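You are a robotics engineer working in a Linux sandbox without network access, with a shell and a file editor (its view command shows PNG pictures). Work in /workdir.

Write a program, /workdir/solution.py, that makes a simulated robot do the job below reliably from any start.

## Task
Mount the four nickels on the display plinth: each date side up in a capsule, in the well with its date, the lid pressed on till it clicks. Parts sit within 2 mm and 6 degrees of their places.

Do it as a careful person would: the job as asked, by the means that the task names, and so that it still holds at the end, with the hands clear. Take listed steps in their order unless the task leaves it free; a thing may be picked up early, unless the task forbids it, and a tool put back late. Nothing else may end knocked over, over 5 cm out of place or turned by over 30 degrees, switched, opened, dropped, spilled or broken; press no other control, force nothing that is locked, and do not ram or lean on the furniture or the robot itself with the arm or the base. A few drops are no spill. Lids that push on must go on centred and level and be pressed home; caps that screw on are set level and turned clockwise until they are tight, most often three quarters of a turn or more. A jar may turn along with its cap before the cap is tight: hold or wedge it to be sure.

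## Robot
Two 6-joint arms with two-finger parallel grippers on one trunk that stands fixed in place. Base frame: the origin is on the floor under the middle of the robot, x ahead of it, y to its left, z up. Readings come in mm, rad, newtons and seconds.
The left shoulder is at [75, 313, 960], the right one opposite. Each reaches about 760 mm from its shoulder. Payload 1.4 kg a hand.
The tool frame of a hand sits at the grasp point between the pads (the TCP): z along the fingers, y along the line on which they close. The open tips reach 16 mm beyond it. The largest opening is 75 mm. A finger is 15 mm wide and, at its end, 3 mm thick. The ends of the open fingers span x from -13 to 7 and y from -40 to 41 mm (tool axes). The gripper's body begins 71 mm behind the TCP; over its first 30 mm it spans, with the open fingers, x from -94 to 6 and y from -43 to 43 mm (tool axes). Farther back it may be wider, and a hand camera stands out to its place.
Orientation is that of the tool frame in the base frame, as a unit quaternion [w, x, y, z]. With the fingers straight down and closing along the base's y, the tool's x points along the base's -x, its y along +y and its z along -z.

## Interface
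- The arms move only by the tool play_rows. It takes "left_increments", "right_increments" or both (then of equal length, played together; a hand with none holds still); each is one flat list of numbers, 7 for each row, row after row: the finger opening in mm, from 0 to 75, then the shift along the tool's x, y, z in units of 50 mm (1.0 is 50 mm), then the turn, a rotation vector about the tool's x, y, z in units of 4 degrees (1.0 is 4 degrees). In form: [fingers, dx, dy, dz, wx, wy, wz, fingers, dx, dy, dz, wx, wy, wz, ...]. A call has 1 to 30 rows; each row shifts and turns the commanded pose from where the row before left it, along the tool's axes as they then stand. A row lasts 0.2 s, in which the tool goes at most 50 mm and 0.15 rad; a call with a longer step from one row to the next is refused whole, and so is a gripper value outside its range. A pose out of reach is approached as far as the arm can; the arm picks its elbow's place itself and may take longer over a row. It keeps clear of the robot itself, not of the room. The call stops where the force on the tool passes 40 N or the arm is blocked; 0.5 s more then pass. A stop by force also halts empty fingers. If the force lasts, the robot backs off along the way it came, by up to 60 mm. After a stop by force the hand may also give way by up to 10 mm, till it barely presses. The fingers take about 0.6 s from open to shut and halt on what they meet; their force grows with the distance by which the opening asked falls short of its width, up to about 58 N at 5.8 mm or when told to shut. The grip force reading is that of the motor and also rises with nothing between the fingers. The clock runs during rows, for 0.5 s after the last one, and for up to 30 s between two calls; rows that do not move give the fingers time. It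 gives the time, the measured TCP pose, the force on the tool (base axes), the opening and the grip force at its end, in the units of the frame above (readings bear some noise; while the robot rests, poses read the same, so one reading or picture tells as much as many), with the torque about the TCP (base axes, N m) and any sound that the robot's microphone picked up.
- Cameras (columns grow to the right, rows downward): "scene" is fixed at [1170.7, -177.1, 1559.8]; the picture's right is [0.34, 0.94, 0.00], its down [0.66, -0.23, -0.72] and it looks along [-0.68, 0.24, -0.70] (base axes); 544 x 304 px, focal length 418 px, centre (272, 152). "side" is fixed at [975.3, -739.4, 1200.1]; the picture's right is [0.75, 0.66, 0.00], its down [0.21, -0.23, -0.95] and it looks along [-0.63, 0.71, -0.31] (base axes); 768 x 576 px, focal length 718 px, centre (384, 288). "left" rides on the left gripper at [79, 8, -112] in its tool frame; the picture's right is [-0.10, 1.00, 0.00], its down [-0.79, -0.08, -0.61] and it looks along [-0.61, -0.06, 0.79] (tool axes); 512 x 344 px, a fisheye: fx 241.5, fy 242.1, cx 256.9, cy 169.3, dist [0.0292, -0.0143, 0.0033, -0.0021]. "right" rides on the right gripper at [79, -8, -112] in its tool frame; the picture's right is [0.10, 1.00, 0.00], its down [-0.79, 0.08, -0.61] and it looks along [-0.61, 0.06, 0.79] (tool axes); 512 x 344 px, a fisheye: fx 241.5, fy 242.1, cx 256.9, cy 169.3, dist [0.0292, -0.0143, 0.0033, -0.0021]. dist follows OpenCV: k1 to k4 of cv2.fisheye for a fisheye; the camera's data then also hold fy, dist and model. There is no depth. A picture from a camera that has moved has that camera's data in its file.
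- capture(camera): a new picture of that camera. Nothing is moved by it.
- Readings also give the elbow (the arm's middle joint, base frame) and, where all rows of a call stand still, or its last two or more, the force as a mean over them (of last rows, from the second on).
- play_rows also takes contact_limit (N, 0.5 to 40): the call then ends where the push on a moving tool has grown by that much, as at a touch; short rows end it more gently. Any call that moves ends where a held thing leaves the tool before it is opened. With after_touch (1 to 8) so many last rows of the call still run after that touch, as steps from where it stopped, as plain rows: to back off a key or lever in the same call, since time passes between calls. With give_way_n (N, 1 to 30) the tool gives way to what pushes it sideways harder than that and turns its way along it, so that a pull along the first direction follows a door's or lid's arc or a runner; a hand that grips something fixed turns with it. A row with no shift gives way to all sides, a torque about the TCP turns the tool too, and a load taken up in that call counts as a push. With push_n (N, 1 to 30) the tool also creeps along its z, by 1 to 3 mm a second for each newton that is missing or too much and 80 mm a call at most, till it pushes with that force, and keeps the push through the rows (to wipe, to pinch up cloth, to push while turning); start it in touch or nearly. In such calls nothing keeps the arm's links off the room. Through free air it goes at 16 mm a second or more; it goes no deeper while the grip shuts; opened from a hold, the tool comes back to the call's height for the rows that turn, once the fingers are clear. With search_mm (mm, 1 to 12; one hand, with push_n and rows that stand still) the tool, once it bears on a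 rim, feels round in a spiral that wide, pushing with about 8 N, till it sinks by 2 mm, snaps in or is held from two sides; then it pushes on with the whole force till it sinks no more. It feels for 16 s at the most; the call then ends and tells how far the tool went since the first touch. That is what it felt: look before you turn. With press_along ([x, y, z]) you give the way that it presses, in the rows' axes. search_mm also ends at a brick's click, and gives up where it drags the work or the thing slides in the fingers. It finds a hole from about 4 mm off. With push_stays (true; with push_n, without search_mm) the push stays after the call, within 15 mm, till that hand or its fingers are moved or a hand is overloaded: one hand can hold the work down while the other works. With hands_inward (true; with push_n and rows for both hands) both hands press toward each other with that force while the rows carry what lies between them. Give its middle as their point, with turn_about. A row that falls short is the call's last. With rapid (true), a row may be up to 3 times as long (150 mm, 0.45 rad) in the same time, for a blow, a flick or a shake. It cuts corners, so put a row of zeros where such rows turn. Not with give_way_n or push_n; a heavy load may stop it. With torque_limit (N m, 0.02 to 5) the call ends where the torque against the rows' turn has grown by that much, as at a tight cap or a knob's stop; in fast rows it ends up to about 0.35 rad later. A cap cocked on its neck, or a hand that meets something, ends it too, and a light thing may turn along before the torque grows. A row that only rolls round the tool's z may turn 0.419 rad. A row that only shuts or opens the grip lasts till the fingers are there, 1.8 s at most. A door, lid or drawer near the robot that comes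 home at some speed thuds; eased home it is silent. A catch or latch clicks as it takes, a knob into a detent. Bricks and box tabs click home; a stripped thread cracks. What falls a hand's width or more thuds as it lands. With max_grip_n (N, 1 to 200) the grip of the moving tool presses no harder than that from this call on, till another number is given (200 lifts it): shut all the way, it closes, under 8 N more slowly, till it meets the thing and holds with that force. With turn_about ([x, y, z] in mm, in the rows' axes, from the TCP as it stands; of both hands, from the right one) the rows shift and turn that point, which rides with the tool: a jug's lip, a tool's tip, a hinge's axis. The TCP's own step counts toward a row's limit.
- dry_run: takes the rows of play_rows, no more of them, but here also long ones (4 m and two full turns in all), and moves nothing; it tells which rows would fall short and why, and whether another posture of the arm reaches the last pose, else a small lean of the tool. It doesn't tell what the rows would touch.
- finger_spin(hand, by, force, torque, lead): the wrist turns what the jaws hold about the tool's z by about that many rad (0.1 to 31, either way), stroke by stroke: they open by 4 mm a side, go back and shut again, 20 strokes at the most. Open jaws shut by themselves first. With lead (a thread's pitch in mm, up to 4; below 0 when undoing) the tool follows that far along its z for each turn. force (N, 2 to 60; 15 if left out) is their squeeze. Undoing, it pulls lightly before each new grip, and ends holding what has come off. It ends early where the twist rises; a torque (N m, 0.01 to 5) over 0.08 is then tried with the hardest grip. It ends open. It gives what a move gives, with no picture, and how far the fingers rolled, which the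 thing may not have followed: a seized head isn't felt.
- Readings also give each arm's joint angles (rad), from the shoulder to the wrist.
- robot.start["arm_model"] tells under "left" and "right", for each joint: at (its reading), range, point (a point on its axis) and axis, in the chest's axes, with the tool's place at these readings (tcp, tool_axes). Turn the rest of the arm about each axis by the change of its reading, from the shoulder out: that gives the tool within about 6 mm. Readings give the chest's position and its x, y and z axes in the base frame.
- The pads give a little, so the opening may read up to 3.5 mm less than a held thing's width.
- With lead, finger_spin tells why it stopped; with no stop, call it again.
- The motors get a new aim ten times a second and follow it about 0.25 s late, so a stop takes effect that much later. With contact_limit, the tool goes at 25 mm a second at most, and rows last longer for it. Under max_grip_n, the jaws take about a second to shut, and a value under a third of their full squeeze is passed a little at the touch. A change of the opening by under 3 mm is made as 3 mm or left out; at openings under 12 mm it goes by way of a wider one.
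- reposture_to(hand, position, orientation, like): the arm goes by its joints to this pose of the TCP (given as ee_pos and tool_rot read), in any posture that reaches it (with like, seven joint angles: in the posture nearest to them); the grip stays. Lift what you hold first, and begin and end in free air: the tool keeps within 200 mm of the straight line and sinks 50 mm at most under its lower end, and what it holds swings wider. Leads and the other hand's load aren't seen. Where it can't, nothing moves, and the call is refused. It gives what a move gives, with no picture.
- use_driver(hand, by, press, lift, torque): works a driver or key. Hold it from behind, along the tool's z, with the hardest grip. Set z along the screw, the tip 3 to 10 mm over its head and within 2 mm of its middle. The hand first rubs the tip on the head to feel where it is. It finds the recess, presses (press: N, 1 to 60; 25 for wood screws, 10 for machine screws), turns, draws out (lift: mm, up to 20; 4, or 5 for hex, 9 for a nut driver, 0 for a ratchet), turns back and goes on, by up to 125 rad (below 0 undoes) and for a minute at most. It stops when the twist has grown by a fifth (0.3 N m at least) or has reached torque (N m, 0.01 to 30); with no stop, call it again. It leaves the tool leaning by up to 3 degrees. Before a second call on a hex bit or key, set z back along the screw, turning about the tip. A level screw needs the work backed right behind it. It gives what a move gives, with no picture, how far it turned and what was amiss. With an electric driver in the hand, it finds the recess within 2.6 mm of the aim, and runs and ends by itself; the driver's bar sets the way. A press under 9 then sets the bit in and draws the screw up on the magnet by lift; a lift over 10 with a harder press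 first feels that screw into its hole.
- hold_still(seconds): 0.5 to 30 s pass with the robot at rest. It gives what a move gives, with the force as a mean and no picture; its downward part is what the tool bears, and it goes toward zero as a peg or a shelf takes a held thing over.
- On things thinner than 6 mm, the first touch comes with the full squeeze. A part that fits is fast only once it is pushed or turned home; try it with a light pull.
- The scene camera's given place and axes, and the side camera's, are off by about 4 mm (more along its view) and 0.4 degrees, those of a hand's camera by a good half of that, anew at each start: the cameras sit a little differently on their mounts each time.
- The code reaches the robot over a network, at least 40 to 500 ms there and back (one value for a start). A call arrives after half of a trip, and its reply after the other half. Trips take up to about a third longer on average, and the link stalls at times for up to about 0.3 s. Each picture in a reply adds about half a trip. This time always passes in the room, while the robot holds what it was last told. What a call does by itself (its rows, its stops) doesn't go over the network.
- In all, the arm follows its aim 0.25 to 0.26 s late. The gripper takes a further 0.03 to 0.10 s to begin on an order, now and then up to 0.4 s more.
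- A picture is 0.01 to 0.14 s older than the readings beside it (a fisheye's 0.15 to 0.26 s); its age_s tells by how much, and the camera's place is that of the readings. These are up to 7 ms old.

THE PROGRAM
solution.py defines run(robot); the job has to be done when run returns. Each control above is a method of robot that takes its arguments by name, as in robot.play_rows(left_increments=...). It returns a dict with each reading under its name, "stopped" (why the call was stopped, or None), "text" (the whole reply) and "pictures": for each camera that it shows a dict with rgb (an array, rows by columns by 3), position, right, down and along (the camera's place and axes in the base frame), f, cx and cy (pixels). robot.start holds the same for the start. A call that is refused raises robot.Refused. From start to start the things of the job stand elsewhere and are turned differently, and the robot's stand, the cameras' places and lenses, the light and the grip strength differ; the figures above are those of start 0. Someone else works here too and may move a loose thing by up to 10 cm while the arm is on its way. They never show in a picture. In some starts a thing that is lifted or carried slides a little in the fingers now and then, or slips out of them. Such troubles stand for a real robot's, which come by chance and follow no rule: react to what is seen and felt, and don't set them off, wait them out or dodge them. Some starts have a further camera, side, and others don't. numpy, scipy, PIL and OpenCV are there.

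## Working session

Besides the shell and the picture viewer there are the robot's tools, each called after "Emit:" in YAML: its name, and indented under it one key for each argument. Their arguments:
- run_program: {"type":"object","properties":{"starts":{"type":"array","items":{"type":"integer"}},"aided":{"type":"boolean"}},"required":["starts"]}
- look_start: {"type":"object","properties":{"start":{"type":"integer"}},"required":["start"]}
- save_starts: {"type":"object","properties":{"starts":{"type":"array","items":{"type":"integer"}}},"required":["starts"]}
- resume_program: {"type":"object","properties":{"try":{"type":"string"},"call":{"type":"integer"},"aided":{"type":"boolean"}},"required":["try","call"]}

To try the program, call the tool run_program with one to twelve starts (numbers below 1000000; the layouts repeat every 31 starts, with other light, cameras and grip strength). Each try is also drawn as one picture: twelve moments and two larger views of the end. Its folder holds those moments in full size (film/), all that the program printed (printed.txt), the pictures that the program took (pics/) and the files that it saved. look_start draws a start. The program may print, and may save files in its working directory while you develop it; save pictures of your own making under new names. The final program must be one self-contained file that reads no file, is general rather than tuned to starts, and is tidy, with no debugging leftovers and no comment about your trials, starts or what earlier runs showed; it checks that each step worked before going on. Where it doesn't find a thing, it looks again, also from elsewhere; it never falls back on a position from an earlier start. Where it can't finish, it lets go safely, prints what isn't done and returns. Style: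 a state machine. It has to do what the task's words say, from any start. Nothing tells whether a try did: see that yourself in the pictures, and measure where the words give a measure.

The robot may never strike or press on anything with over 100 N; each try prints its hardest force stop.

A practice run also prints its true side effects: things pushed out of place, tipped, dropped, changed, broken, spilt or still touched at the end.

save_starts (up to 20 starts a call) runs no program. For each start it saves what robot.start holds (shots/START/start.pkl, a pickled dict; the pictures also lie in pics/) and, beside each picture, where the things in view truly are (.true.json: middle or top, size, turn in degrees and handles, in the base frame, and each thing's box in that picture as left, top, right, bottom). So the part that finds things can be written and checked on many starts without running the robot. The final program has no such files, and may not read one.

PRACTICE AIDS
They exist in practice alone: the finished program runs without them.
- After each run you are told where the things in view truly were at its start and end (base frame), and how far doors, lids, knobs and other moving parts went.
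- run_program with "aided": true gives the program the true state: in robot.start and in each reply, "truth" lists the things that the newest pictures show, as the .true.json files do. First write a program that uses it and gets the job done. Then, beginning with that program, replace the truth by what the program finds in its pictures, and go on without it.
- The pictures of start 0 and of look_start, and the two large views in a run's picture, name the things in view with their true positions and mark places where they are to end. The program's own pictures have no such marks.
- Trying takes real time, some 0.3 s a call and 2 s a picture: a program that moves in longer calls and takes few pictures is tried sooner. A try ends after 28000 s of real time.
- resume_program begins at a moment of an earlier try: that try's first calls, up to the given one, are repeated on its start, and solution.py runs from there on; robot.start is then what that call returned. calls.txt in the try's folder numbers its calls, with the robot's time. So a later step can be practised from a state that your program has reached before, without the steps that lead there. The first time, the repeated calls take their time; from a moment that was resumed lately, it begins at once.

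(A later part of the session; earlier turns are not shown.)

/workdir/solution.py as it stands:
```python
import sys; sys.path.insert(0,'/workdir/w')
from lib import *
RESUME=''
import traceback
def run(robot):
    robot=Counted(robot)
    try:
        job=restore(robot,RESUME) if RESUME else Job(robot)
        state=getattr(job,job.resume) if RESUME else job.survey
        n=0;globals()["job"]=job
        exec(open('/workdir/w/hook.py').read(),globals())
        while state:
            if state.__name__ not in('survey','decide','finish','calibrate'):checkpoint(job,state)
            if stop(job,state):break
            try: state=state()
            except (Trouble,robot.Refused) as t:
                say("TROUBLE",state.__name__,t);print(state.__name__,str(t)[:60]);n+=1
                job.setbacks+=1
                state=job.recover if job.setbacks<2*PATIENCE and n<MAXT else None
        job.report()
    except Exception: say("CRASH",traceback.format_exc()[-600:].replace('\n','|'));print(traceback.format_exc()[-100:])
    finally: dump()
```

```bash
cd /workdir; ls; ls w src runs; wc -l src/*.py; cat w/hook.py; cat w/drv.py; cat w/mk.sh w/build.sh
```

```text
pics
runs
shots
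solution.py
src
start0
w
runs:
003_start1
004_start1
005_start1
006_start1
007_start1
008_start1
009_start1
010_start1
011_start1
012_start1
012_start22
013_start1
013_start22
014_start22
015_start22
016_start1
016_start22
017_start22
018_start0
019_start0
020_start2
021_start2
022_start2
023_start2
024_start2
025_start2
026_start10
026_start2
026_start3
026_start8
027_start2
028_start124
028_start138
028_start146
028_start152
030_start32
030_start47
030_start55
030_start60

src:
a_geom.py
b_vision.py
c_things.py
d_chain.py
e_arm.py
f_world.py
g_plan.py
h_job.py
y_dev.py

w:
__pycache__
a.png
ba.py
build.sh
cal.pkl
cal.py
cal2.py
cal3.py
cal4.py
common.py
drv.py
e.sh
ed.py
exp.py
f.sh
feas.py
fing.py
g_job_old.py
head.py
hook.py
kin.py
l0.png
l1.png
lay.py
lays.pkl
lays.py
lib.py
m.png
m1.py
m2.py
m3.py
mask.py
mk.sh
o.sh
off.py
p1.py
p2.py
p3.py
p4.py
plans.pkl
plot.py
q1.py
reach.py
s1.py
sh.py
short.py
src_028
t1.py
t10.py
t11.py
t12.py
t13.py
t14.py
t15.py
t16.py
t2.py
t3.py
t4.py
t5.py
t6.py
t7.py
t8.py
t9.py
v0.py
v1.py
   58 src/a_geom.py
  162 src/b_vision.py
   96 src/c_things.py
   52 src/d_chain.py
  273 src/e_arm.py
  135 src/f_world.py
   92 src/g_plan.py
  594 src/h_job.py
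  123 src/y_dev.py
 1585 total
import os
MAXT=14
def stop(job,state): return sum(w.closed for w in job.wells)>=3
rng=np.random.default_rng(int(abs(sum(job.arms[0].reading['left_ee_pos']))*10))
for k in range(30):
    a=rng.uniform(0,6.28);r=rng.uniform(1.5,5)
    if rng.random()<.65: INJECT.append((r*np.cos(a),r*np.sin(a)))
    else: INJECT.extend([('drop',rng.choice([.3,.5,.7,1.]),8*r*np.cos(a),8*r*np.sin(a)),None])
say(os.getcwd())
import traceback
def run(robot):
    robot=Counted(robot)
    try:
        job=restore(robot,RESUME) if RESUME else Job(robot)
        state=getattr(job,job.resume) if RESUME else job.survey
        n=0;globals()["job"]=job
        exec(open('/workdir/w/hook.py').read(),globals())
        while state:
            if state.__name__ not in('survey','decide','finish','calibrate'):checkpoint(job,state)
            if stop(job,state):break
            try: state=state()
            except (Trouble,robot.Refused) as t:
                say("TROUBLE",state.__name__,t);print(state.__name__,str(t)[:60]);n+=1
                job.setbacks+=1
                state=job.recover if job.setbacks<2*PATIENCE and n<MAXT else None
        job.report()
    except Exception: say("CRASH",traceback.format_exc()[-600:].replace('\n','|'));print(traceback.format_exc()[-100:])
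    finally: dump()
# dev build: sh w/mk.sh [checkpoint path]
cd /workdir; sh w/build.sh; (echo "import sys; sys.path.insert(0,'/workdir/w')"; echo "from lib import *"; echo "RESUME='$1'"; cat w/drv.py) > solution.py
cd /workdir/src; cat [a-y]_*.py > /workdir/w/lib.py
```

```bash
cd /workdir; cat src/a_geom.py src/b_vision.py src/c_things.py
```

```text
"""Mount four nickels on the display plinth: capsule, coin and lid for each dated well."""
import itertools

import cv2
import numpy as np
from scipy import fft, ndimage
from scipy.spatial.transform import Rotation

# ------------------------------------------------------------------ geometry (mm, rad)

UP = np.array([0.0, 0.0, 1.0])
TABLE_HEIGHT = 760.0


def frame(position=(0, 0, 0), turn=(0, 0, 0)):
    """A 4x4 pose from a position and a rotation vector or matrix."""
    pose = np.eye(4)
    pose[:3, :3] = turn if np.ndim(turn) == 2 else Rotation.from_rotvec(turn).as_matrix()
    pose[:3, 3] = position
    return pose


def inverse(pose):
    return frame(-pose[:3, 3] @ pose[:3, :3], pose[:3, :3].T)


def transform(pose, points):
    return np.asarray(points, float) @ pose[:3, :3].T + pose[:3, 3]


def turn_of(pose):
    return Rotation.from_matrix(pose[:3, :3]).as_rotvec()


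def difference(goal, pose):
    """Shift and turn, in the outer frame, that take pose to goal."""
    return np.r_[goal[:3, 3] - pose[:3, 3], turn_of(goal @ inverse(pose))]


def heading(vector):
    return np.arctan2(vector[1], vector[0])


def wrap(angle):
    return (angle + np.pi) % (2 * np.pi) - np.pi


def length(vector):
    return float(np.linalg.norm(vector))


def level(x, y, yaw):
    """A pose on the table."""
    return frame((x, y, TABLE_HEIGHT), yaw * UP)


def flat(pose):
    return np.array([pose[0, 3], pose[1, 3], heading(pose[:, 0])])


# ------------------------------------------------------------------ vision
# An edge model is an array with one row for each point of an outline: place (3), tangent (3, counter-
# clockwise from above), colour weights (3, higher inside; all zero: any step), side (+1: seen only where the outline faces
# the camera, -1: only where it faces away) and group (outlines that share one blur allowance).

GROUPS = 5


def outline(points, tangents, contrast, group, side=0):
    return np.c_[points, tangents, np.tile([*contrast, side, group], (len(points), 1))]


def polyline(corners, contrast, group, spacing=2.5, inset=1.5):
    parts = []
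    for start, end in zip(np.array(corners[:-1], float), np.array(corners[1:], float)):
        span = length(end - start)
        along = np.linspace(inset, span - inset, max(2, int(span / spacing)))
        tangent = (end - start) / span
        parts.append(outline(start + along[:, None] * tangent, np.tile(tangent, (len(along), 1)), contrast, group))
    return np.vstack(parts)


def rectangle(centre, width, depth, contrast, group):
    signs = [(1, 1), (-1, 1), (-1, -1), (1, -1), (1, 1)]
    return polyline([np.add(centre, (a * width / 2, b * depth / 2, 0)) for a, b in signs], contrast, group)


def circle(centre, radius, contrast, group, side=0, count=48):
    angle = np.arange(count) * 2 * np.pi / count
    outward = np.c_[np.cos(angle), np.sin(angle), np.zeros(count)]
    return outline(centre + radius * outward, np.cross(UP, outward), contrast, group, side)


class View:
    """A picture with its lens, its given pose and a mask of the pixels that show nothing of use."""

    def __init__(self, picture):
        self.lens = picture
        self.pose = frame(picture["position"], Rotation.from_matrix(
            np.array([picture["right"], picture["down"], picture["along"]]).T).as_matrix())
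        self.rgb = cv2.GaussianBlur(picture["rgb"].astype(np.float32), (0, 0), 0.7)
        self.hidden = cv2.dilate((cv2.blur(self.rgb.max(2), (5, 5)) < 4).astype(np.uint8), np.ones((9, 9)))

    def project(self, points):
        """Pixels of points given in the camera's frame."""
        lens = self.lens
        if "dist" in lens:
            radius = np.hypot(points[..., 0], points[..., 1]) + 1e-9
            angle = np.minimum(np.arctan2(radius, points[..., 2]), 1.4)
            scale = angle * np.polyval([*lens["dist"][::-1], 1], angle ** 2) / radius
        else:
            scale = 1 / np.maximum(points[..., 2], 1.0)
        focal = np.array([lens["f"], lens.get("fy", lens["f"])])
        return points[..., :2] * scale[..., None] * focal + [lens["cx"] - 0.5, lens["cy"] - 0.5]

    def sample(self, pixels):
        return cv2.remap(self.rgb, pixels.astype(np.float32), None, cv2.INTER_LINEAR, borderMode=cv2.BORDER_REPLICATE)

    def shows(self, pixels):
        rows, columns = self.hidden.shape
        inside = (pixels > 3).all(-1) & (pixels < [columns - 4, rows - 4]).all(-1)
        index = np.where(inside[..., None], pixels, 0).round().astype(int)
        return inside & (self.hidden[index[..., 1], index[..., 0]] == 0)

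    def hide(self, points, margin=3):
        """Masks the hull of points given in the camera's frame."""
        hull = cv2.convexHull(self.project(points).round().astype(np.int32))
        cv2.fillConvexPoly(self.hidden, hull, 1)
        cv2.polylines(self.hidden, [hull], True, 1, max(1, 2 * margin))

    def find_edges(self, model, to_camera, reach):
        """Looks across each model edge, up to reach pixels away, for the step in colour that it makes."""
        place, tangent, contrast = model[:, :3], model[:, 3:6], model[:, 6:9]
        pixels = self.project(transform(to_camera, place))
        along = self.project(transform(to_camera, place + 0.1 * tangent)) - pixels
        outward = along[:, ::-1] * [-1, 1] / (np.linalg.norm(along, axis=1)[:, None] + 1e-9)
        facing = ((inverse(to_camera)[:3, 3] - place) * np.cross(tangent, UP)).sum(1)
        visible = self.shows(pixels) & (facing * model[:, 9] >= 0)
        offsets = np.arange(-reach - 1, reach + 1.01, 0.5)
        profile = self.sample(pixels[:, None] + offsets[:, None] * outward[:, None])
        step = profile[:, :-2] - profile[:, 2:]
        step = np.where(contrast.any(1)[:, None], (step * contrast[:, None]).sum(2), np.sqrt((step ** 2).mean(2)))
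        before, middle, after, offsets = step[:, :-2], step[:, 1:-1], step[:, 2:], offsets[2:-2]
        merit = np.where((middle >= before) & (middle > after), middle, 0) * np.exp(-0.5 * (offsets / reach) ** 2)
        best = np.arange(len(model)), merit.argmax(1)
        bend = np.minimum(before[best] - 2 * middle[best] + after[best], -1e-6)
        offset = offsets[best[1]] + np.clip(0.25 * (before[best] - after[best]) / bend, -0.5, 0.5)
        strength = np.where(visible & (merit[best] > 2.5), np.minimum(middle[best] / 15, 1), 0)
        return pixels + offset[:, None] * outward, outward, strength, visible


class Fit:
    """The rigid motion of a model that lays its edges best on one or more pictures.

    shots holds (view, model, model-to-camera pose); spread is how far the model may be off (three shifts,
    three turns about pivot); reaches are the widths in pixels of the successive edge searches.
    """

    def __init__(self, shots, spread, reaches, pivot=(0, 0, 0)):
        self.pivot, self.spread = np.array(pivot, float), np.array(spread, float)
        state = np.zeros(6 + GROUPS)
        for reach in reaches:
            found = [view.find_edges(model, pose @ self.motion_of(state), reach) for view, model, pose in shots]
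            strength, visible = (np.concatenate([edges[k] for edges in found]) for k in (2, 3))
            prior = 1 / np.r_[self.spread, np.full(GROUPS, 0.4 / reach)] ** 2
            misses = self.misses(shots, found, state)
            slope = np.array([self.misses(shots, found, state + 1e-4 * unit) - misses
                              for unit in np.eye(len(state))]).T / 1e-4
            for _ in range(5):
                weight = strength / (1 + (misses / max(0.35, 0.2 * reach)) ** 2)
                change = -np.linalg.solve(slope.T @ (slope * weight[:, None]) + np.diag(prior),
                                          slope.T @ (weight * misses) + prior * state)
                state, misses = state + change, misses + slope @ change
        self.state, self.motion = state, self.motion_of(state)
        self.agreeing = (np.abs(misses) < 0.7) & (strength > 0)
        self.count = int(self.agreeing.sum())
        self.share = self.count / max(1, visible.sum())
        self.found, self.residual = found, misses  # DEV

    def motion_of(self, state):
        return frame(self.pivot + state[:3], state[3:6]) @ frame(-self.pivot)

    def misses(self, shots, found, state):
        motion = self.motion_of(state)
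        return np.concatenate([
            ((view.project(transform(pose @ motion, model[:, :3])) - edges[0]) * edges[1]).sum(1)
            + state[6 + model[:, 10].astype(int)] for (view, model, pose), edges in zip(shots, found)])


def search(view, camera, model, centre, span, yaws, cell):
    """The score and the best level pose of a model within span of centre; an edge that fails to show counts against."""
    size = fft.next_fast_len(int(2 * (span + np.abs(model[:, :2]).max() + 20) / cell))
    axis = (np.arange(2 * size) - size) * cell / 2
    x, y = np.meshgrid(axis, axis, indexing="ij")
    layers = []
    for group in np.unique(model[:, 10]):
        edges = model[model[:, 10] == group]
        ground = np.stack([x, y, np.full_like(x, edges[:, 2].mean())], -1) + centre
        pixels = view.project(transform(inverse(camera), ground))
        shade = cv2.GaussianBlur(view.sample(pixels) @ edges[0, 6:9].astype(np.float32), (0, 0), 1.6)[::2, ::2]
        fall_x, fall_y = np.gradient(-shade)
        shown = view.shows(pixels[::2, ::2])
        fall = (fall_x + 1j * fall_y) * shown
        layers.append((fft.fft2((fall / (np.abs(fall) + 6)).astype(np.complex64)), edges, 1))
    layers.append((fft.fft2(shown.astype(np.complex64)), model, 0))
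    allowed = np.hypot(x, y)[::2, ::2] <= span
    best = (-np.inf, None)
    for yaw in yaws:
        total = 0
        for spectrum, edges, directed in layers:
            place = (edges[:, 0] + 1j * edges[:, 1]) * np.exp(1j * yaw) / cell
            kernel = np.zeros((size, size), np.complex64)
            np.add.at(kernel, (place.real.round().astype(int), place.imag.round().astype(int)),
                      (edges[:, 4] - 1j * edges[:, 3]) * np.exp(1j * yaw) if directed else -0.2)
            total = total + spectrum * np.conj(fft.fft2(kernel))
        score = np.where(allowed, fft.ifft2(total).real, -len(model)) / len(model)
        i, j = np.unravel_index(score.argmax(), score.shape)
        if score[i, j] > best[0]:
            best = (float(score[i, j]), frame(np.add(centre, (axis[2 * i], axis[2 * j], 0)), yaw * UP))
    return best


# ------------------------------------------------------------------ the things of the job
# A board's frame lies under its middle on the table, x along its length. A part's place is the middle of its underside.

RED, BLUE, YELLOW, BLUISH = (1, 0, 0), (0, 0, 1), (0.7, 0.7, -1.4), (-1, -0.3, 1.3)
LIGHT, DARK, ANY = (0.33, 0.34, 0.33), (-0.33, -0.34, -0.33), (0, 0, 0)
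ROW = [np.array([x, 12.0, 0.0]) for x in (-75, -25, 25, 75)]      # wells, and the coins' pedestals
SQUARE = [np.array([x, y, 0.0]) for x in (-28, 28) for y in (-30, 30)]
PLINTH_TOP, WELL_RADIUS, WELL_DEPTH, BOARD_TOP, PEDESTAL_TOP = 18.0, 15.9, 2.1, 8.0, 19.0


class Kind:
    """Sizes of a part.

    grip is the height of the fingertips over its underside, face that of its middle, hollow how far it sinks over a
    narrow support; waits and ends are the heights of its underside on its board and in a well, released that of the
    fingertips as they let it go; snug is how far from its seat it may be seen when it is surely in.
    """

    def __init__(self, name, radius, height, grip, face, hollow, waits, released, ends, snug, rings, looks):
        self.name, self.radius, self.height, self.grip, self.face, self.hollow = name, radius, height, grip, face, hollow
        self.waits, self.released, self.ends, self.snug = waits, released, ends, snug
        self.edges, *self.looks = (np.vstack([circle((0, 0, z), r, contrast, 2 + k) for k, (r, z, contrast) in enumerate(look)])
                                   for look in [rings, *looks])
        self.gape = 2 * radius + 11

    def __reduce__(self):  # DEV
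        return self.name.upper()  # DEV

    def hull(self):
        return np.vstack([circle((0, 0, z), self.radius + 0.5, ANY, 0, count=16)[:, :3] for z in (0, self.height)])


CAPSULE = Kind("capsule", radius=15.5, height=6, grip=1.8, face=2.5, hollow=0, waits=17, released=19.3, ends=15.5, snug=0.9,
               rings=[(10.95, 5, LIGHT), (14.2, 6, DARK)], looks=[[(10.7, 5, LIGHT), (14.2, 6, DARK)]])
COIN = Kind("coin", radius=10.6, height=2, grip=-1, face=2, hollow=0, waits=19, released=22.2, ends=18, snug=0.7,
            rings=[(10.6, 2, ANY)], looks=[[(10.6, 2, contrast)] for contrast in (LIGHT, DARK, YELLOW, BLUISH)])
LID = Kind("lid", radius=17.3, height=4, grip=-0.7, face=4, hollow=3, waits=19, released=20, ends=18.5, snug=1.3,
           rings=[(17.6, 2.5, BLUE)], looks=[[(17.6, 2.5, BLUE), (14.4, 4, DARK)]])
BLURRED_CAPSULE = np.vstack([circle((0, 0, 4.5), 9.3, LIGHT, 2), circle((0, 0, 4.5), 16, DARK, 3)])


class Part:
    def __init__(self, kind, board, place):
        self.kind, self.board, self.place = kind, board, np.array(place, float)

    def position(self):
        return transform(self.board.pose, self.place)

    def lay(self, board, place):
        self.board, self.place = board, np.array(place, float)
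        board.parts.append(self)

    def edges(self, from_afar):
        """Its outlines in the frame of its board."""
        return (BLURRED_CAPSULE if from_afar and self.kind is CAPSULE else self.kind.edges)[::2] + np.r_[self.place, np.zeros(8)]


class Board:
    def __init__(self, name):
        self.name, self.pose, self.parts = name, None, []
        self.size = np.array({"plinth": (210, 80), "coin": (200, 62)}.get(name, (100, 110)))
        label = {"plinth": (0, -36, PLINTH_TOP), "coin": (0, -31.7, BOARD_TOP + 0.6)}.get(name)
        self.labels = [seat + label for seat in ROW] if label else []
        self.dates = [(0.0, None)] * len(self.labels)       # the sharpest picture of each label
        for kind, seats in ((COIN, ROW), (CAPSULE, SQUARE), (LID, SQUARE)):
            if kind.name == name:
                self.parts = [Part(kind, self, seat + kind.waits * UP) for seat in seats]

    def hull(self):
        return [(x * self.size[0] / 2, y * self.size[1] / 2, z) for x in (-1, 1) for y in (-1, 1) for z in (0, 22)]

    def parts_at(self, seat):
        return [part for part in self.parts if length((part.place - seat)[:2]) < 25]

    def edges(self, from_afar=False):
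        """What shows of the board, with the parts that it now carries."""
        if self.name == "plinth":
            edges = [rectangle(label, 44, 18, RED, 0) for label in self.labels]
            top = rectangle(PLINTH_TOP * UP, 206.3, 76.2, BLUISH, 3)[::2]
            edges.append(top[top[:, 1] > -37])
            for seat in ROW:
                there = [part for part in self.parts_at(seat) if part.kind is not COIN]
                if there:
                    edges.append(there[-1].edges(from_afar))
                else:
                    edges.append(circle(seat + PLINTH_TOP * UP, WELL_RADIUS, RED, 1, 1))
                    edges.append(circle(seat + (PLINTH_TOP - WELL_DEPTH) * UP, WELL_RADIUS, RED, 2, -1))
            return np.vstack(edges)
        edges = [rectangle(BOARD_TOP * UP, *self.size, YELLOW, 0)]
        if self.name == "coin":
            labels = np.vstack([rectangle(label, 44.7, 18, BLUE, 1) for label in self.labels])
            edges = [labels[labels[:, 1] > -28], edges[0][edges[0][:, 1] > -7]]
        own = [part for part in self.parts if part.kind.name == self.name and not (from_afar and part.kind is COIN)]
        return np.vstack(edges + [part.edges(from_afar) for part in own])
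```

```bash
cd /workdir; cat src/d_chain.py src/e_arm.py
```

```text
# ------------------------------------------------------------------ kinematics

JOINTS = [0, 1, 3, 4, 5, 6]     # of the seven readings: base, shoulder, elbow, wrist pitch, wrist yaw, roll
STRAIGHTEST_ELBOW = 0.25


def tool_turn(yaw, tilt):
    """Tool axes with the closing line level; a positive tilt leans the fingers toward yaw, away from the camera."""
    return Rotation.from_euler("ZY", [yaw, -tilt]).as_matrix() @ np.diag([-1.0, 1.0, -1.0])


class Chain:
    def __init__(self, model, chest):
        self.zero = np.array(model["at"])[JOINTS]
        self.limits = np.array(model["range"])[JOINTS]
        self.points = transform(chest, model["point"])[JOINTS]
        axes = np.array(model["axis"])[JOINTS] @ chest[:3, :3].T
        self.axes = axes / np.linalg.norm(axes, axis=1)[:, None]
        self.tool = chest @ frame(model["tcp"], Rotation.from_matrix(np.array(model["tool_axes"]).T).as_matrix())

    def forward(self, joints, point=(0, 0, 0)):
        """Pose of a point of the tool, and its Jacobian."""
        link, axes, points = np.eye(4), [], []
        turns = Rotation.from_rotvec(self.axes * (joints - self.zero)[:, None]).as_matrix()
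        for axis, origin, turn in zip(self.axes, self.points, turns):
            axes.append(link[:3, :3] @ axis)
            points.append(transform(link, origin))
            link = link @ frame(origin - turn @ origin, turn)
        pose = link @ self.tool @ frame(point)
        return pose, np.vstack([np.cross(axes, pose[:3, 3] - points).T, np.transpose(axes)])

    def allows(self, joints, margin):
        return bool(np.all((joints > self.limits[:, 0] + margin) & (joints < self.limits[:, 1] - margin)))

    def solve(self, goal, joints, point=(0, 0, 0), roll=None):
        """Joints for a pose of a point of the tool, or None. With roll, that joint is set and the yaw left free."""
        joints, scale = np.array(joints, float), np.array([1, 1, 1, 300, 300, 300])
        for _ in range(40):
            pose, jacobian = self.forward(joints, point)
            error = difference(goal, pose)
            if roll is not None:
                error[3:] = np.cross(pose[:3, :3] @ goal[2, :3], UP)
                error[5], jacobian[5] = roll - joints[5], np.eye(6)[5]
            error, jacobian = error * scale, jacobian * scale[:, None]
            if np.abs(error).max() < 0.002:
                return joints
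            step = np.linalg.solve(jacobian.T @ jacobian + np.eye(6), jacobian.T @ error)
            joints = joints + step * min(1, 0.3 / np.abs(step).max())
            joints[2] = max(joints[2], STRAIGHTEST_ELBOW)
        return None


# ------------------------------------------------------------------ one arm

RESERVE = 12.0      # of the reach, for what the camera may yet correct
FRICTION = np.array([4.5, 14.0, 7.5, 10.5, 9.5, 10.0]) * 1e-3     # how far a joint trails its aim
DETOUR = np.array([5.0, 2.0, 6.0, 6.0, 10.0, 10.0]) * 1e-3
JOINT_PACE = np.array([0.1, 0.07, 0.09, 0.12, 0.15, 0.15])        # in one row
STIFFNESS = np.array([80.0, 80.0, 80.0, 10.0, 10.0, 10.0]) * 1e3  # N mm per rad
FINGER_BACK = np.array([(6.2, 0.5, 13.7), (6.2, 2.3, 13.7), (6.9, 7.1, -14.2), (6.1, 21.7, -47.3)])
FINGER_PAD = np.array([(-33.4, 0, -27.3), (-20.1, 0, -2.3), (-8.3, 0, 11.7)])
FINGER_HULLS = [np.vstack([FINGER_BACK[:3], FINGER_PAD[1:]]),
                np.vstack([FINGER_BACK[2:], FINGER_PAD[:2], [(6, 24, -56), (4, 22, -72), (-45, 0, -72)]])]
BODY_HULL = [(x, y, z) for x, z in ((2, -72), (-12, -58), (2, -100), (-5, -135)) for y in (-41, 41)]


class Trouble(Exception):
    """A step did not work out."""


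class Stance:
    """A way to hold the tool. Its tip is the corner of the fingers' ends that then lies lowest."""

    def __init__(self, tilt_degrees, roll):
        self.tilt, self.roll = np.radians(tilt_degrees), roll
        self.tip = np.array([np.clip(tilt_degrees, -7.0, 6.3), 0, 15.3])
        self.level = tool_turn(0, self.tilt).T

    def __reduce__(self):  # DEV
        return ([k for k, v in globals().items() if v is self] + [(Stance, (np.degrees(self.tilt), self.roll))])[0]  # DEV


UPRIGHT = Stance(0, 0.0)
OVERHEAD = Stance(-26, 2.0)     # reaches far and looks down on the fingertips; more tilt brings the gripper's heel too low


def finger_edges(opening):
    parts = []
    for side in (-1, 1):
        for corners in (FINGER_BACK, FINGER_PAD):
            parts.append(polyline(((corners + (0, opening / 2, 0)) * (1, side, 1))[::-side], (-1, 0, 0), 0, 1.5, 0.4))
    return np.vstack(parts)


class Arm:
    """Joint-level control. The true joints are taken to be the read ones plus a bias that the camera measures."""

    def __init__(self, robot, hand):
        self.robot, self.hand, self.reading = robot, hand, robot.start
        self.side = 1 if hand == "left" else -1
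        chest = frame(self.reading["chest position"], np.transpose(self.reading["chest axes"]))
        self.chain = Chain(robot.start["arm_model"][hand], chest)
        self.base = self.chain.points[0]
        self.bias, self.trim = np.zeros(6), np.zeros(3)
        self.held, self.held_at = None, None
        self.stance, self.tip = UPRIGHT, UPRIGHT.tip
        self.other_lean, self.sure = (np.zeros(6), np.zeros(3)), False
        self.opening, self.clicked, self.adrift = 75.0, False, False
        self.aim, self.command = self.joints(), self.read_pose()
        self.mount = self.given_mount = inverse(self.read_pose()) @ View(self.reading["pictures"][hand]).pose
        self.measure_reach()

    def read(self, name):
        return self.reading[f"{self.hand}_{name}"]

    def read_pose(self):
        w, *xyz = self.read("tool_rot")
        return frame(self.read("ee_pos"), Rotation.from_quat([*xyz, w]).as_matrix())

    def joints(self):
        """The read joints, sharpened by the tool position, which is read more finely."""
        joints = np.array(self.read("joint angles"))[JOINTS]
        pose, jacobian = self.chain.forward(joints)
        miss = self.read_pose()[:3, 3] - pose[:3, 3]
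        return joints + np.linalg.lstsq(np.vstack([jacobian[:3], 200 * np.eye(6)]), np.r_[miss, np.zeros(6)])[0]

    def now(self):
        return self.joints() + self.bias

    def use(self, stance):
        """Changes the stance. Leaning the other way loads the wrist the other way, with a bias of its own."""
        if (stance.tilt > 0) != (self.stance.tilt > 0):
            self.other_lean, (self.bias, self.trim) = (self.bias, self.trim), self.other_lean
            self.sure = False
        self.stance, self.tip = stance, stance.tip

    def pose(self, point=None):
        return self.chain.forward(self.now(), self.tip if point is None else point)[0]

    def camera(self, wrist=(0, 0)):
        return self.chain.forward(self.now() + np.r_[0, 0, 0, wrist, 0])[0] @ self.mount

    def solve(self, position, stance, point=None):
        """True joints that put the tip, or another point of the tool, at position; None where out of reach."""
        roll = -self.side * stance.roll + self.bias[5]
        guess = [-heading(position - self.base), 0.8, 1.2, 1.0, np.pi / 2, roll]
        goal = frame(position, tool_turn(0, stance.tilt))
        joints = self.chain.solve(goal, guess, stance.tip if point is None else point, roll)
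        return joints if joints is not None and self.chain.allows(joints - self.bias, 0.04) else None

    def measure_reach(self):
        """Finds how far from its base the arm can work in the overhead stance."""
        near, far = 450.0, 700.0
        for _ in range(8):
            radius = (near + far) / 2
            spot = (self.base[0] + radius, self.base[1], TABLE_HEIGHT + 15)
            near, far = (near, radius) if self.solve(np.array(spot), OVERHEAD) is None else (radius, far)
        self.reach = near - RESERVE

    def spare(self, position):
        return self.reach - length((position - self.base)[:2])

    def toward(self, position, radius):
        """The point nearest to position within radius of the arm's base."""
        away = (position - self.base) * (1, 1, 0)
        return position - away * max(0, 1 - radius / length(away))

    def stance_for(self, position, yaw, tilt_degrees):
        """The stance that gives the tool this yaw and tilt with its tip at position; None where out of reach."""
        guess = [-heading(position - self.base), 0.8, 1.2, 1.0, np.pi / 2, 0]
        goal = frame(position, tool_turn(yaw, np.radians(tilt_degrees)))
        joints = self.chain.solve(goal, guess, Stance(tilt_degrees, 0).tip)
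        if joints is None or not self.chain.allows(joints - self.bias, 0.2):
            return None
        return Stance(tilt_degrees, -self.side * (joints - self.bias)[5])

    def joints_for(self, position, point=None):
        joints = self.solve(position, self.stance, point)
        if joints is None:
            raise Trouble(f"the {self.hand} arm does not reach {position.round()}")
        return joints

    def joints_near(self, position):
        """Joints for position or, where that is out of reach, for the first point on the way to the base that is not."""
        for radius in np.arange(length((position - self.base)[:2]), 200, -6):
            joints = self.solve(self.toward(position, radius), self.stance)
            if joints is not None:
                return joints
        return self.joints_for(position)

    def play(self, aims, **options):
        """One row for each set of joint aims. Rows are rounded as the robot rounds them, so that no error adds up."""
        for first in range(0, len(aims), 30):
            rows, command = [], self.command
            for aim in aims[first:first + 30]:
                step = inverse(command) @ self.chain.forward(aim)[0]
                shift, turn = step[:3, 3].round(1), np.degrees(turn_of(step)).round(2)
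                command = command @ frame(shift, np.radians(turn))
                rows += [self.opening, *shift / 50, *turn / 4]
            self.reading = self.robot.play_rows(**{f"{self.hand}_increments": [float(v) for v in rows]}, **options)
            self.aim, self.command = aim, command
            trace("play", self)  # DEV
            self.clicked |= any(sound in self.reading["text"].partition("heard")[2] for sound in ("snap", "click"))
            if self.reading["stopped"]:
                self.aim, self.command, self.adrift = self.joints(), self.read_pose(), True
                raise Trouble(self.reading["stopped"])

    def realign(self):
        """After a stop the robot's commanded pose is known only roughly; this sets it anew. Needs free air."""
        if not self.adrift:
            return
        pose = self.chain.forward(self.aim)[0]
        *xyz, w = Rotation.from_matrix(pose[:3, :3]).as_quat().tolist()
        self.reading = self.robot.reposture_to(hand=self.hand, position=pose[:3, 3].tolist(), orientation=[w, *xyz],
                                               like=np.insert(self.aim, 2, 0).tolist())
        self.command, self.adrift = pose, False
        trace("reposture", self)  # DEV

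    def ramp(self, aims, pace):
        """Rows from the present aim through the given ones, at most pace mm each."""
        rows, last = [], self.aim
        for aim in aims:
            gap = difference(self.chain.forward(aim)[0], self.chain.forward(last)[0])
            count = int(max(length(gap[:3]) / pace, length(gap[3:]) / 0.11, np.abs((aim - last) / JOINT_PACE).max())) + 1
            rows += list(np.linspace(last, aim, count + 1)[1:])
            last = aim
        return rows

    def move(self, *stops, pace=30, **options):
        """Goes through true joint positions, to within some millimetres, easing in and out."""
        rows = np.array([self.aim] + self.ramp([joints - self.bias for joints in stops], pace))
        self.play(list(ndimage.uniform_filter1d(np.pad(rows, ((0, 2), (0, 0)), "edge"), 3, 0, mode="nearest")), **options)

    def travel(self, position, height):
        """Rises to height and swings round the arm's base to above position, or as near to it as it reaches."""
        start, end = (self.toward(spot, self.reach - 10 if self.stance is OVERHEAD else np.inf) - self.base
                      for spot in (self.pose()[:3, 3], position))
        stops = []
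        for share in np.linspace(0, 1, int(length((end - start)[:2]) / 60) + 2):
            radius = (1 - share) * length(start[:2]) + share * length(end[:2])
            angle = heading(start) + share * wrap(heading(end) - heading(start))
            stops.append(self.joints_near(np.r_[self.base[:2] + radius * np.array([np.cos(angle), np.sin(angle)]), height]))
        self.move(*stops, pace=25)

    def rise(self, height):
        """Goes straight up to height; the aim leads each joint by its friction, or the hand would drift aside."""
        start, goal = self.now(), self.joints_near(np.r_[self.pose()[:2, 3], height])
        lead = FRICTION * np.clip((goal - start) / FRICTION, -1, 1)
        start, end = start - self.bias + lead, goal - self.bias + lead
        rows = np.linspace(start, end, int(abs(height - self.pose()[2, 3]) / 9) + 3)
        self.play(self.ramp([start], 14) + [*rows[1:], end, end - lead])

    def settle(self, position, point=None):
        """Comes straight down onto a place, after a small detour that makes every joint arrive from the same side.

        The last row takes back the lead over the friction, under which the arm would creep on.
        """
        way = np.array([1, -1, -1, 1, self.side, self.side])
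        above, goal = (self.joints_for(position + self.trim + rise * UP, point) - self.bias - way * FRICTION for rise in (5, 0))
        detour = above + way * (2 * FRICTION + DETOUR)
        self.play(self.ramp([detour], 12) + [*np.linspace(detour, above, 4), *np.linspace(above, goal, 5)[1:],
                                             goal, goal, goal + way * FRICTION])

    def exert(self, joints, force, torque=(0, 0, 0)):
        """The aim that holds the arm at true joints while its tip exerts a force and a torque."""
        load = self.chain.forward(joints, self.tip)[1].T @ np.r_[force, torque] / STIFFNESS
        return joints - self.bias + load + FRICTION * np.clip(load / FRICTION, -1, 1)

    def touch(self, position, force):
        """Lays the fingertips on what lies at about position, with a light force."""
        aim = self.exert(self.joints_for(position), -force * UP)
        self.play(self.ramp([aim], 6) + [aim])

    def grip(self, opening, **options):
        self.opening = float(opening)
        self.play([self.aim], **options)

    def grips(self, kind):
        return abs(self.read("opening") + 1 - 2 * kind.radius) < 2.5

    def held_height(self):
        """Of the held part's underside over the tip."""
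        return (self.stance.level.T @ (self.held_at - self.tip))[2]

    def picture(self):
        reply = self.robot.capture(camera=self.hand)
        trace("picture", self, reply)  # DEV
        return View(reply["pictures"][self.hand])

    def view(self):
        """A picture with the gripper masked, taken at rest so that the last readings hold for it."""
        view = self.picture()
        for _ in range(2):
            if length((view.pose @ inverse(self.given_mount) - self.read_pose())[:3, 3]) > 1.5:
                say("  restless")  # DEV
                self.play([self.aim] * 3)
                view = self.picture()
        for hull in self.gripper():
            view.hide(transform(inverse(self.mount), hull))
        return view

    def gripper(self):
        """Convex pieces of the gripper, in the tool's frame."""
        return [(hull + (0, self.read("opening") / 2, 0)) * (1, side, 1) for hull in FINGER_HULLS for side in (-1, 1)] + [BODY_HULL]

    def limbs(self):
        """Convex pieces that hold the whole arm, in the base frame."""
        tool, cube = self.pose((0, 0, 0)), np.array([*itertools.product((-1, 1), repeat=3)])
        spine = [self.base, self.read("elbow"), transform(tool, (-44, 0, -240)), transform(tool, (-44, 0, -100))]
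        links = [np.vstack([start + 35 * cube, end + 35 * cube]) for start, end in zip(spine, spine[1:])]
        return links + [transform(tool, hull) for hull in self.gripper() + [(0, 0, -85) + cube * (90, 40, 25)]]

    def calibrate(self):
        """How well the outline of the fingers shows at three openings, and where the camera sits according to it."""
        shots = []
        for opening in (20, 45, 75):
            self.opening = opening
            self.play([self.aim] * 3)
            shots.append((self.picture(), finger_edges(self.read("opening")), inverse(self.mount)))
        self.given_mount = inverse(self.read_pose()) @ shots[-1][0].pose
        fit = Fit(shots, [4, 4, 4, 1e-4, 1e-4, 1e-4], (12, 9, 6, 4, 3, 2, 2))
        trace("calibrate", self, fit)  # DEV
        return fit.share, inverse(fit.motion) @ self.mount
```

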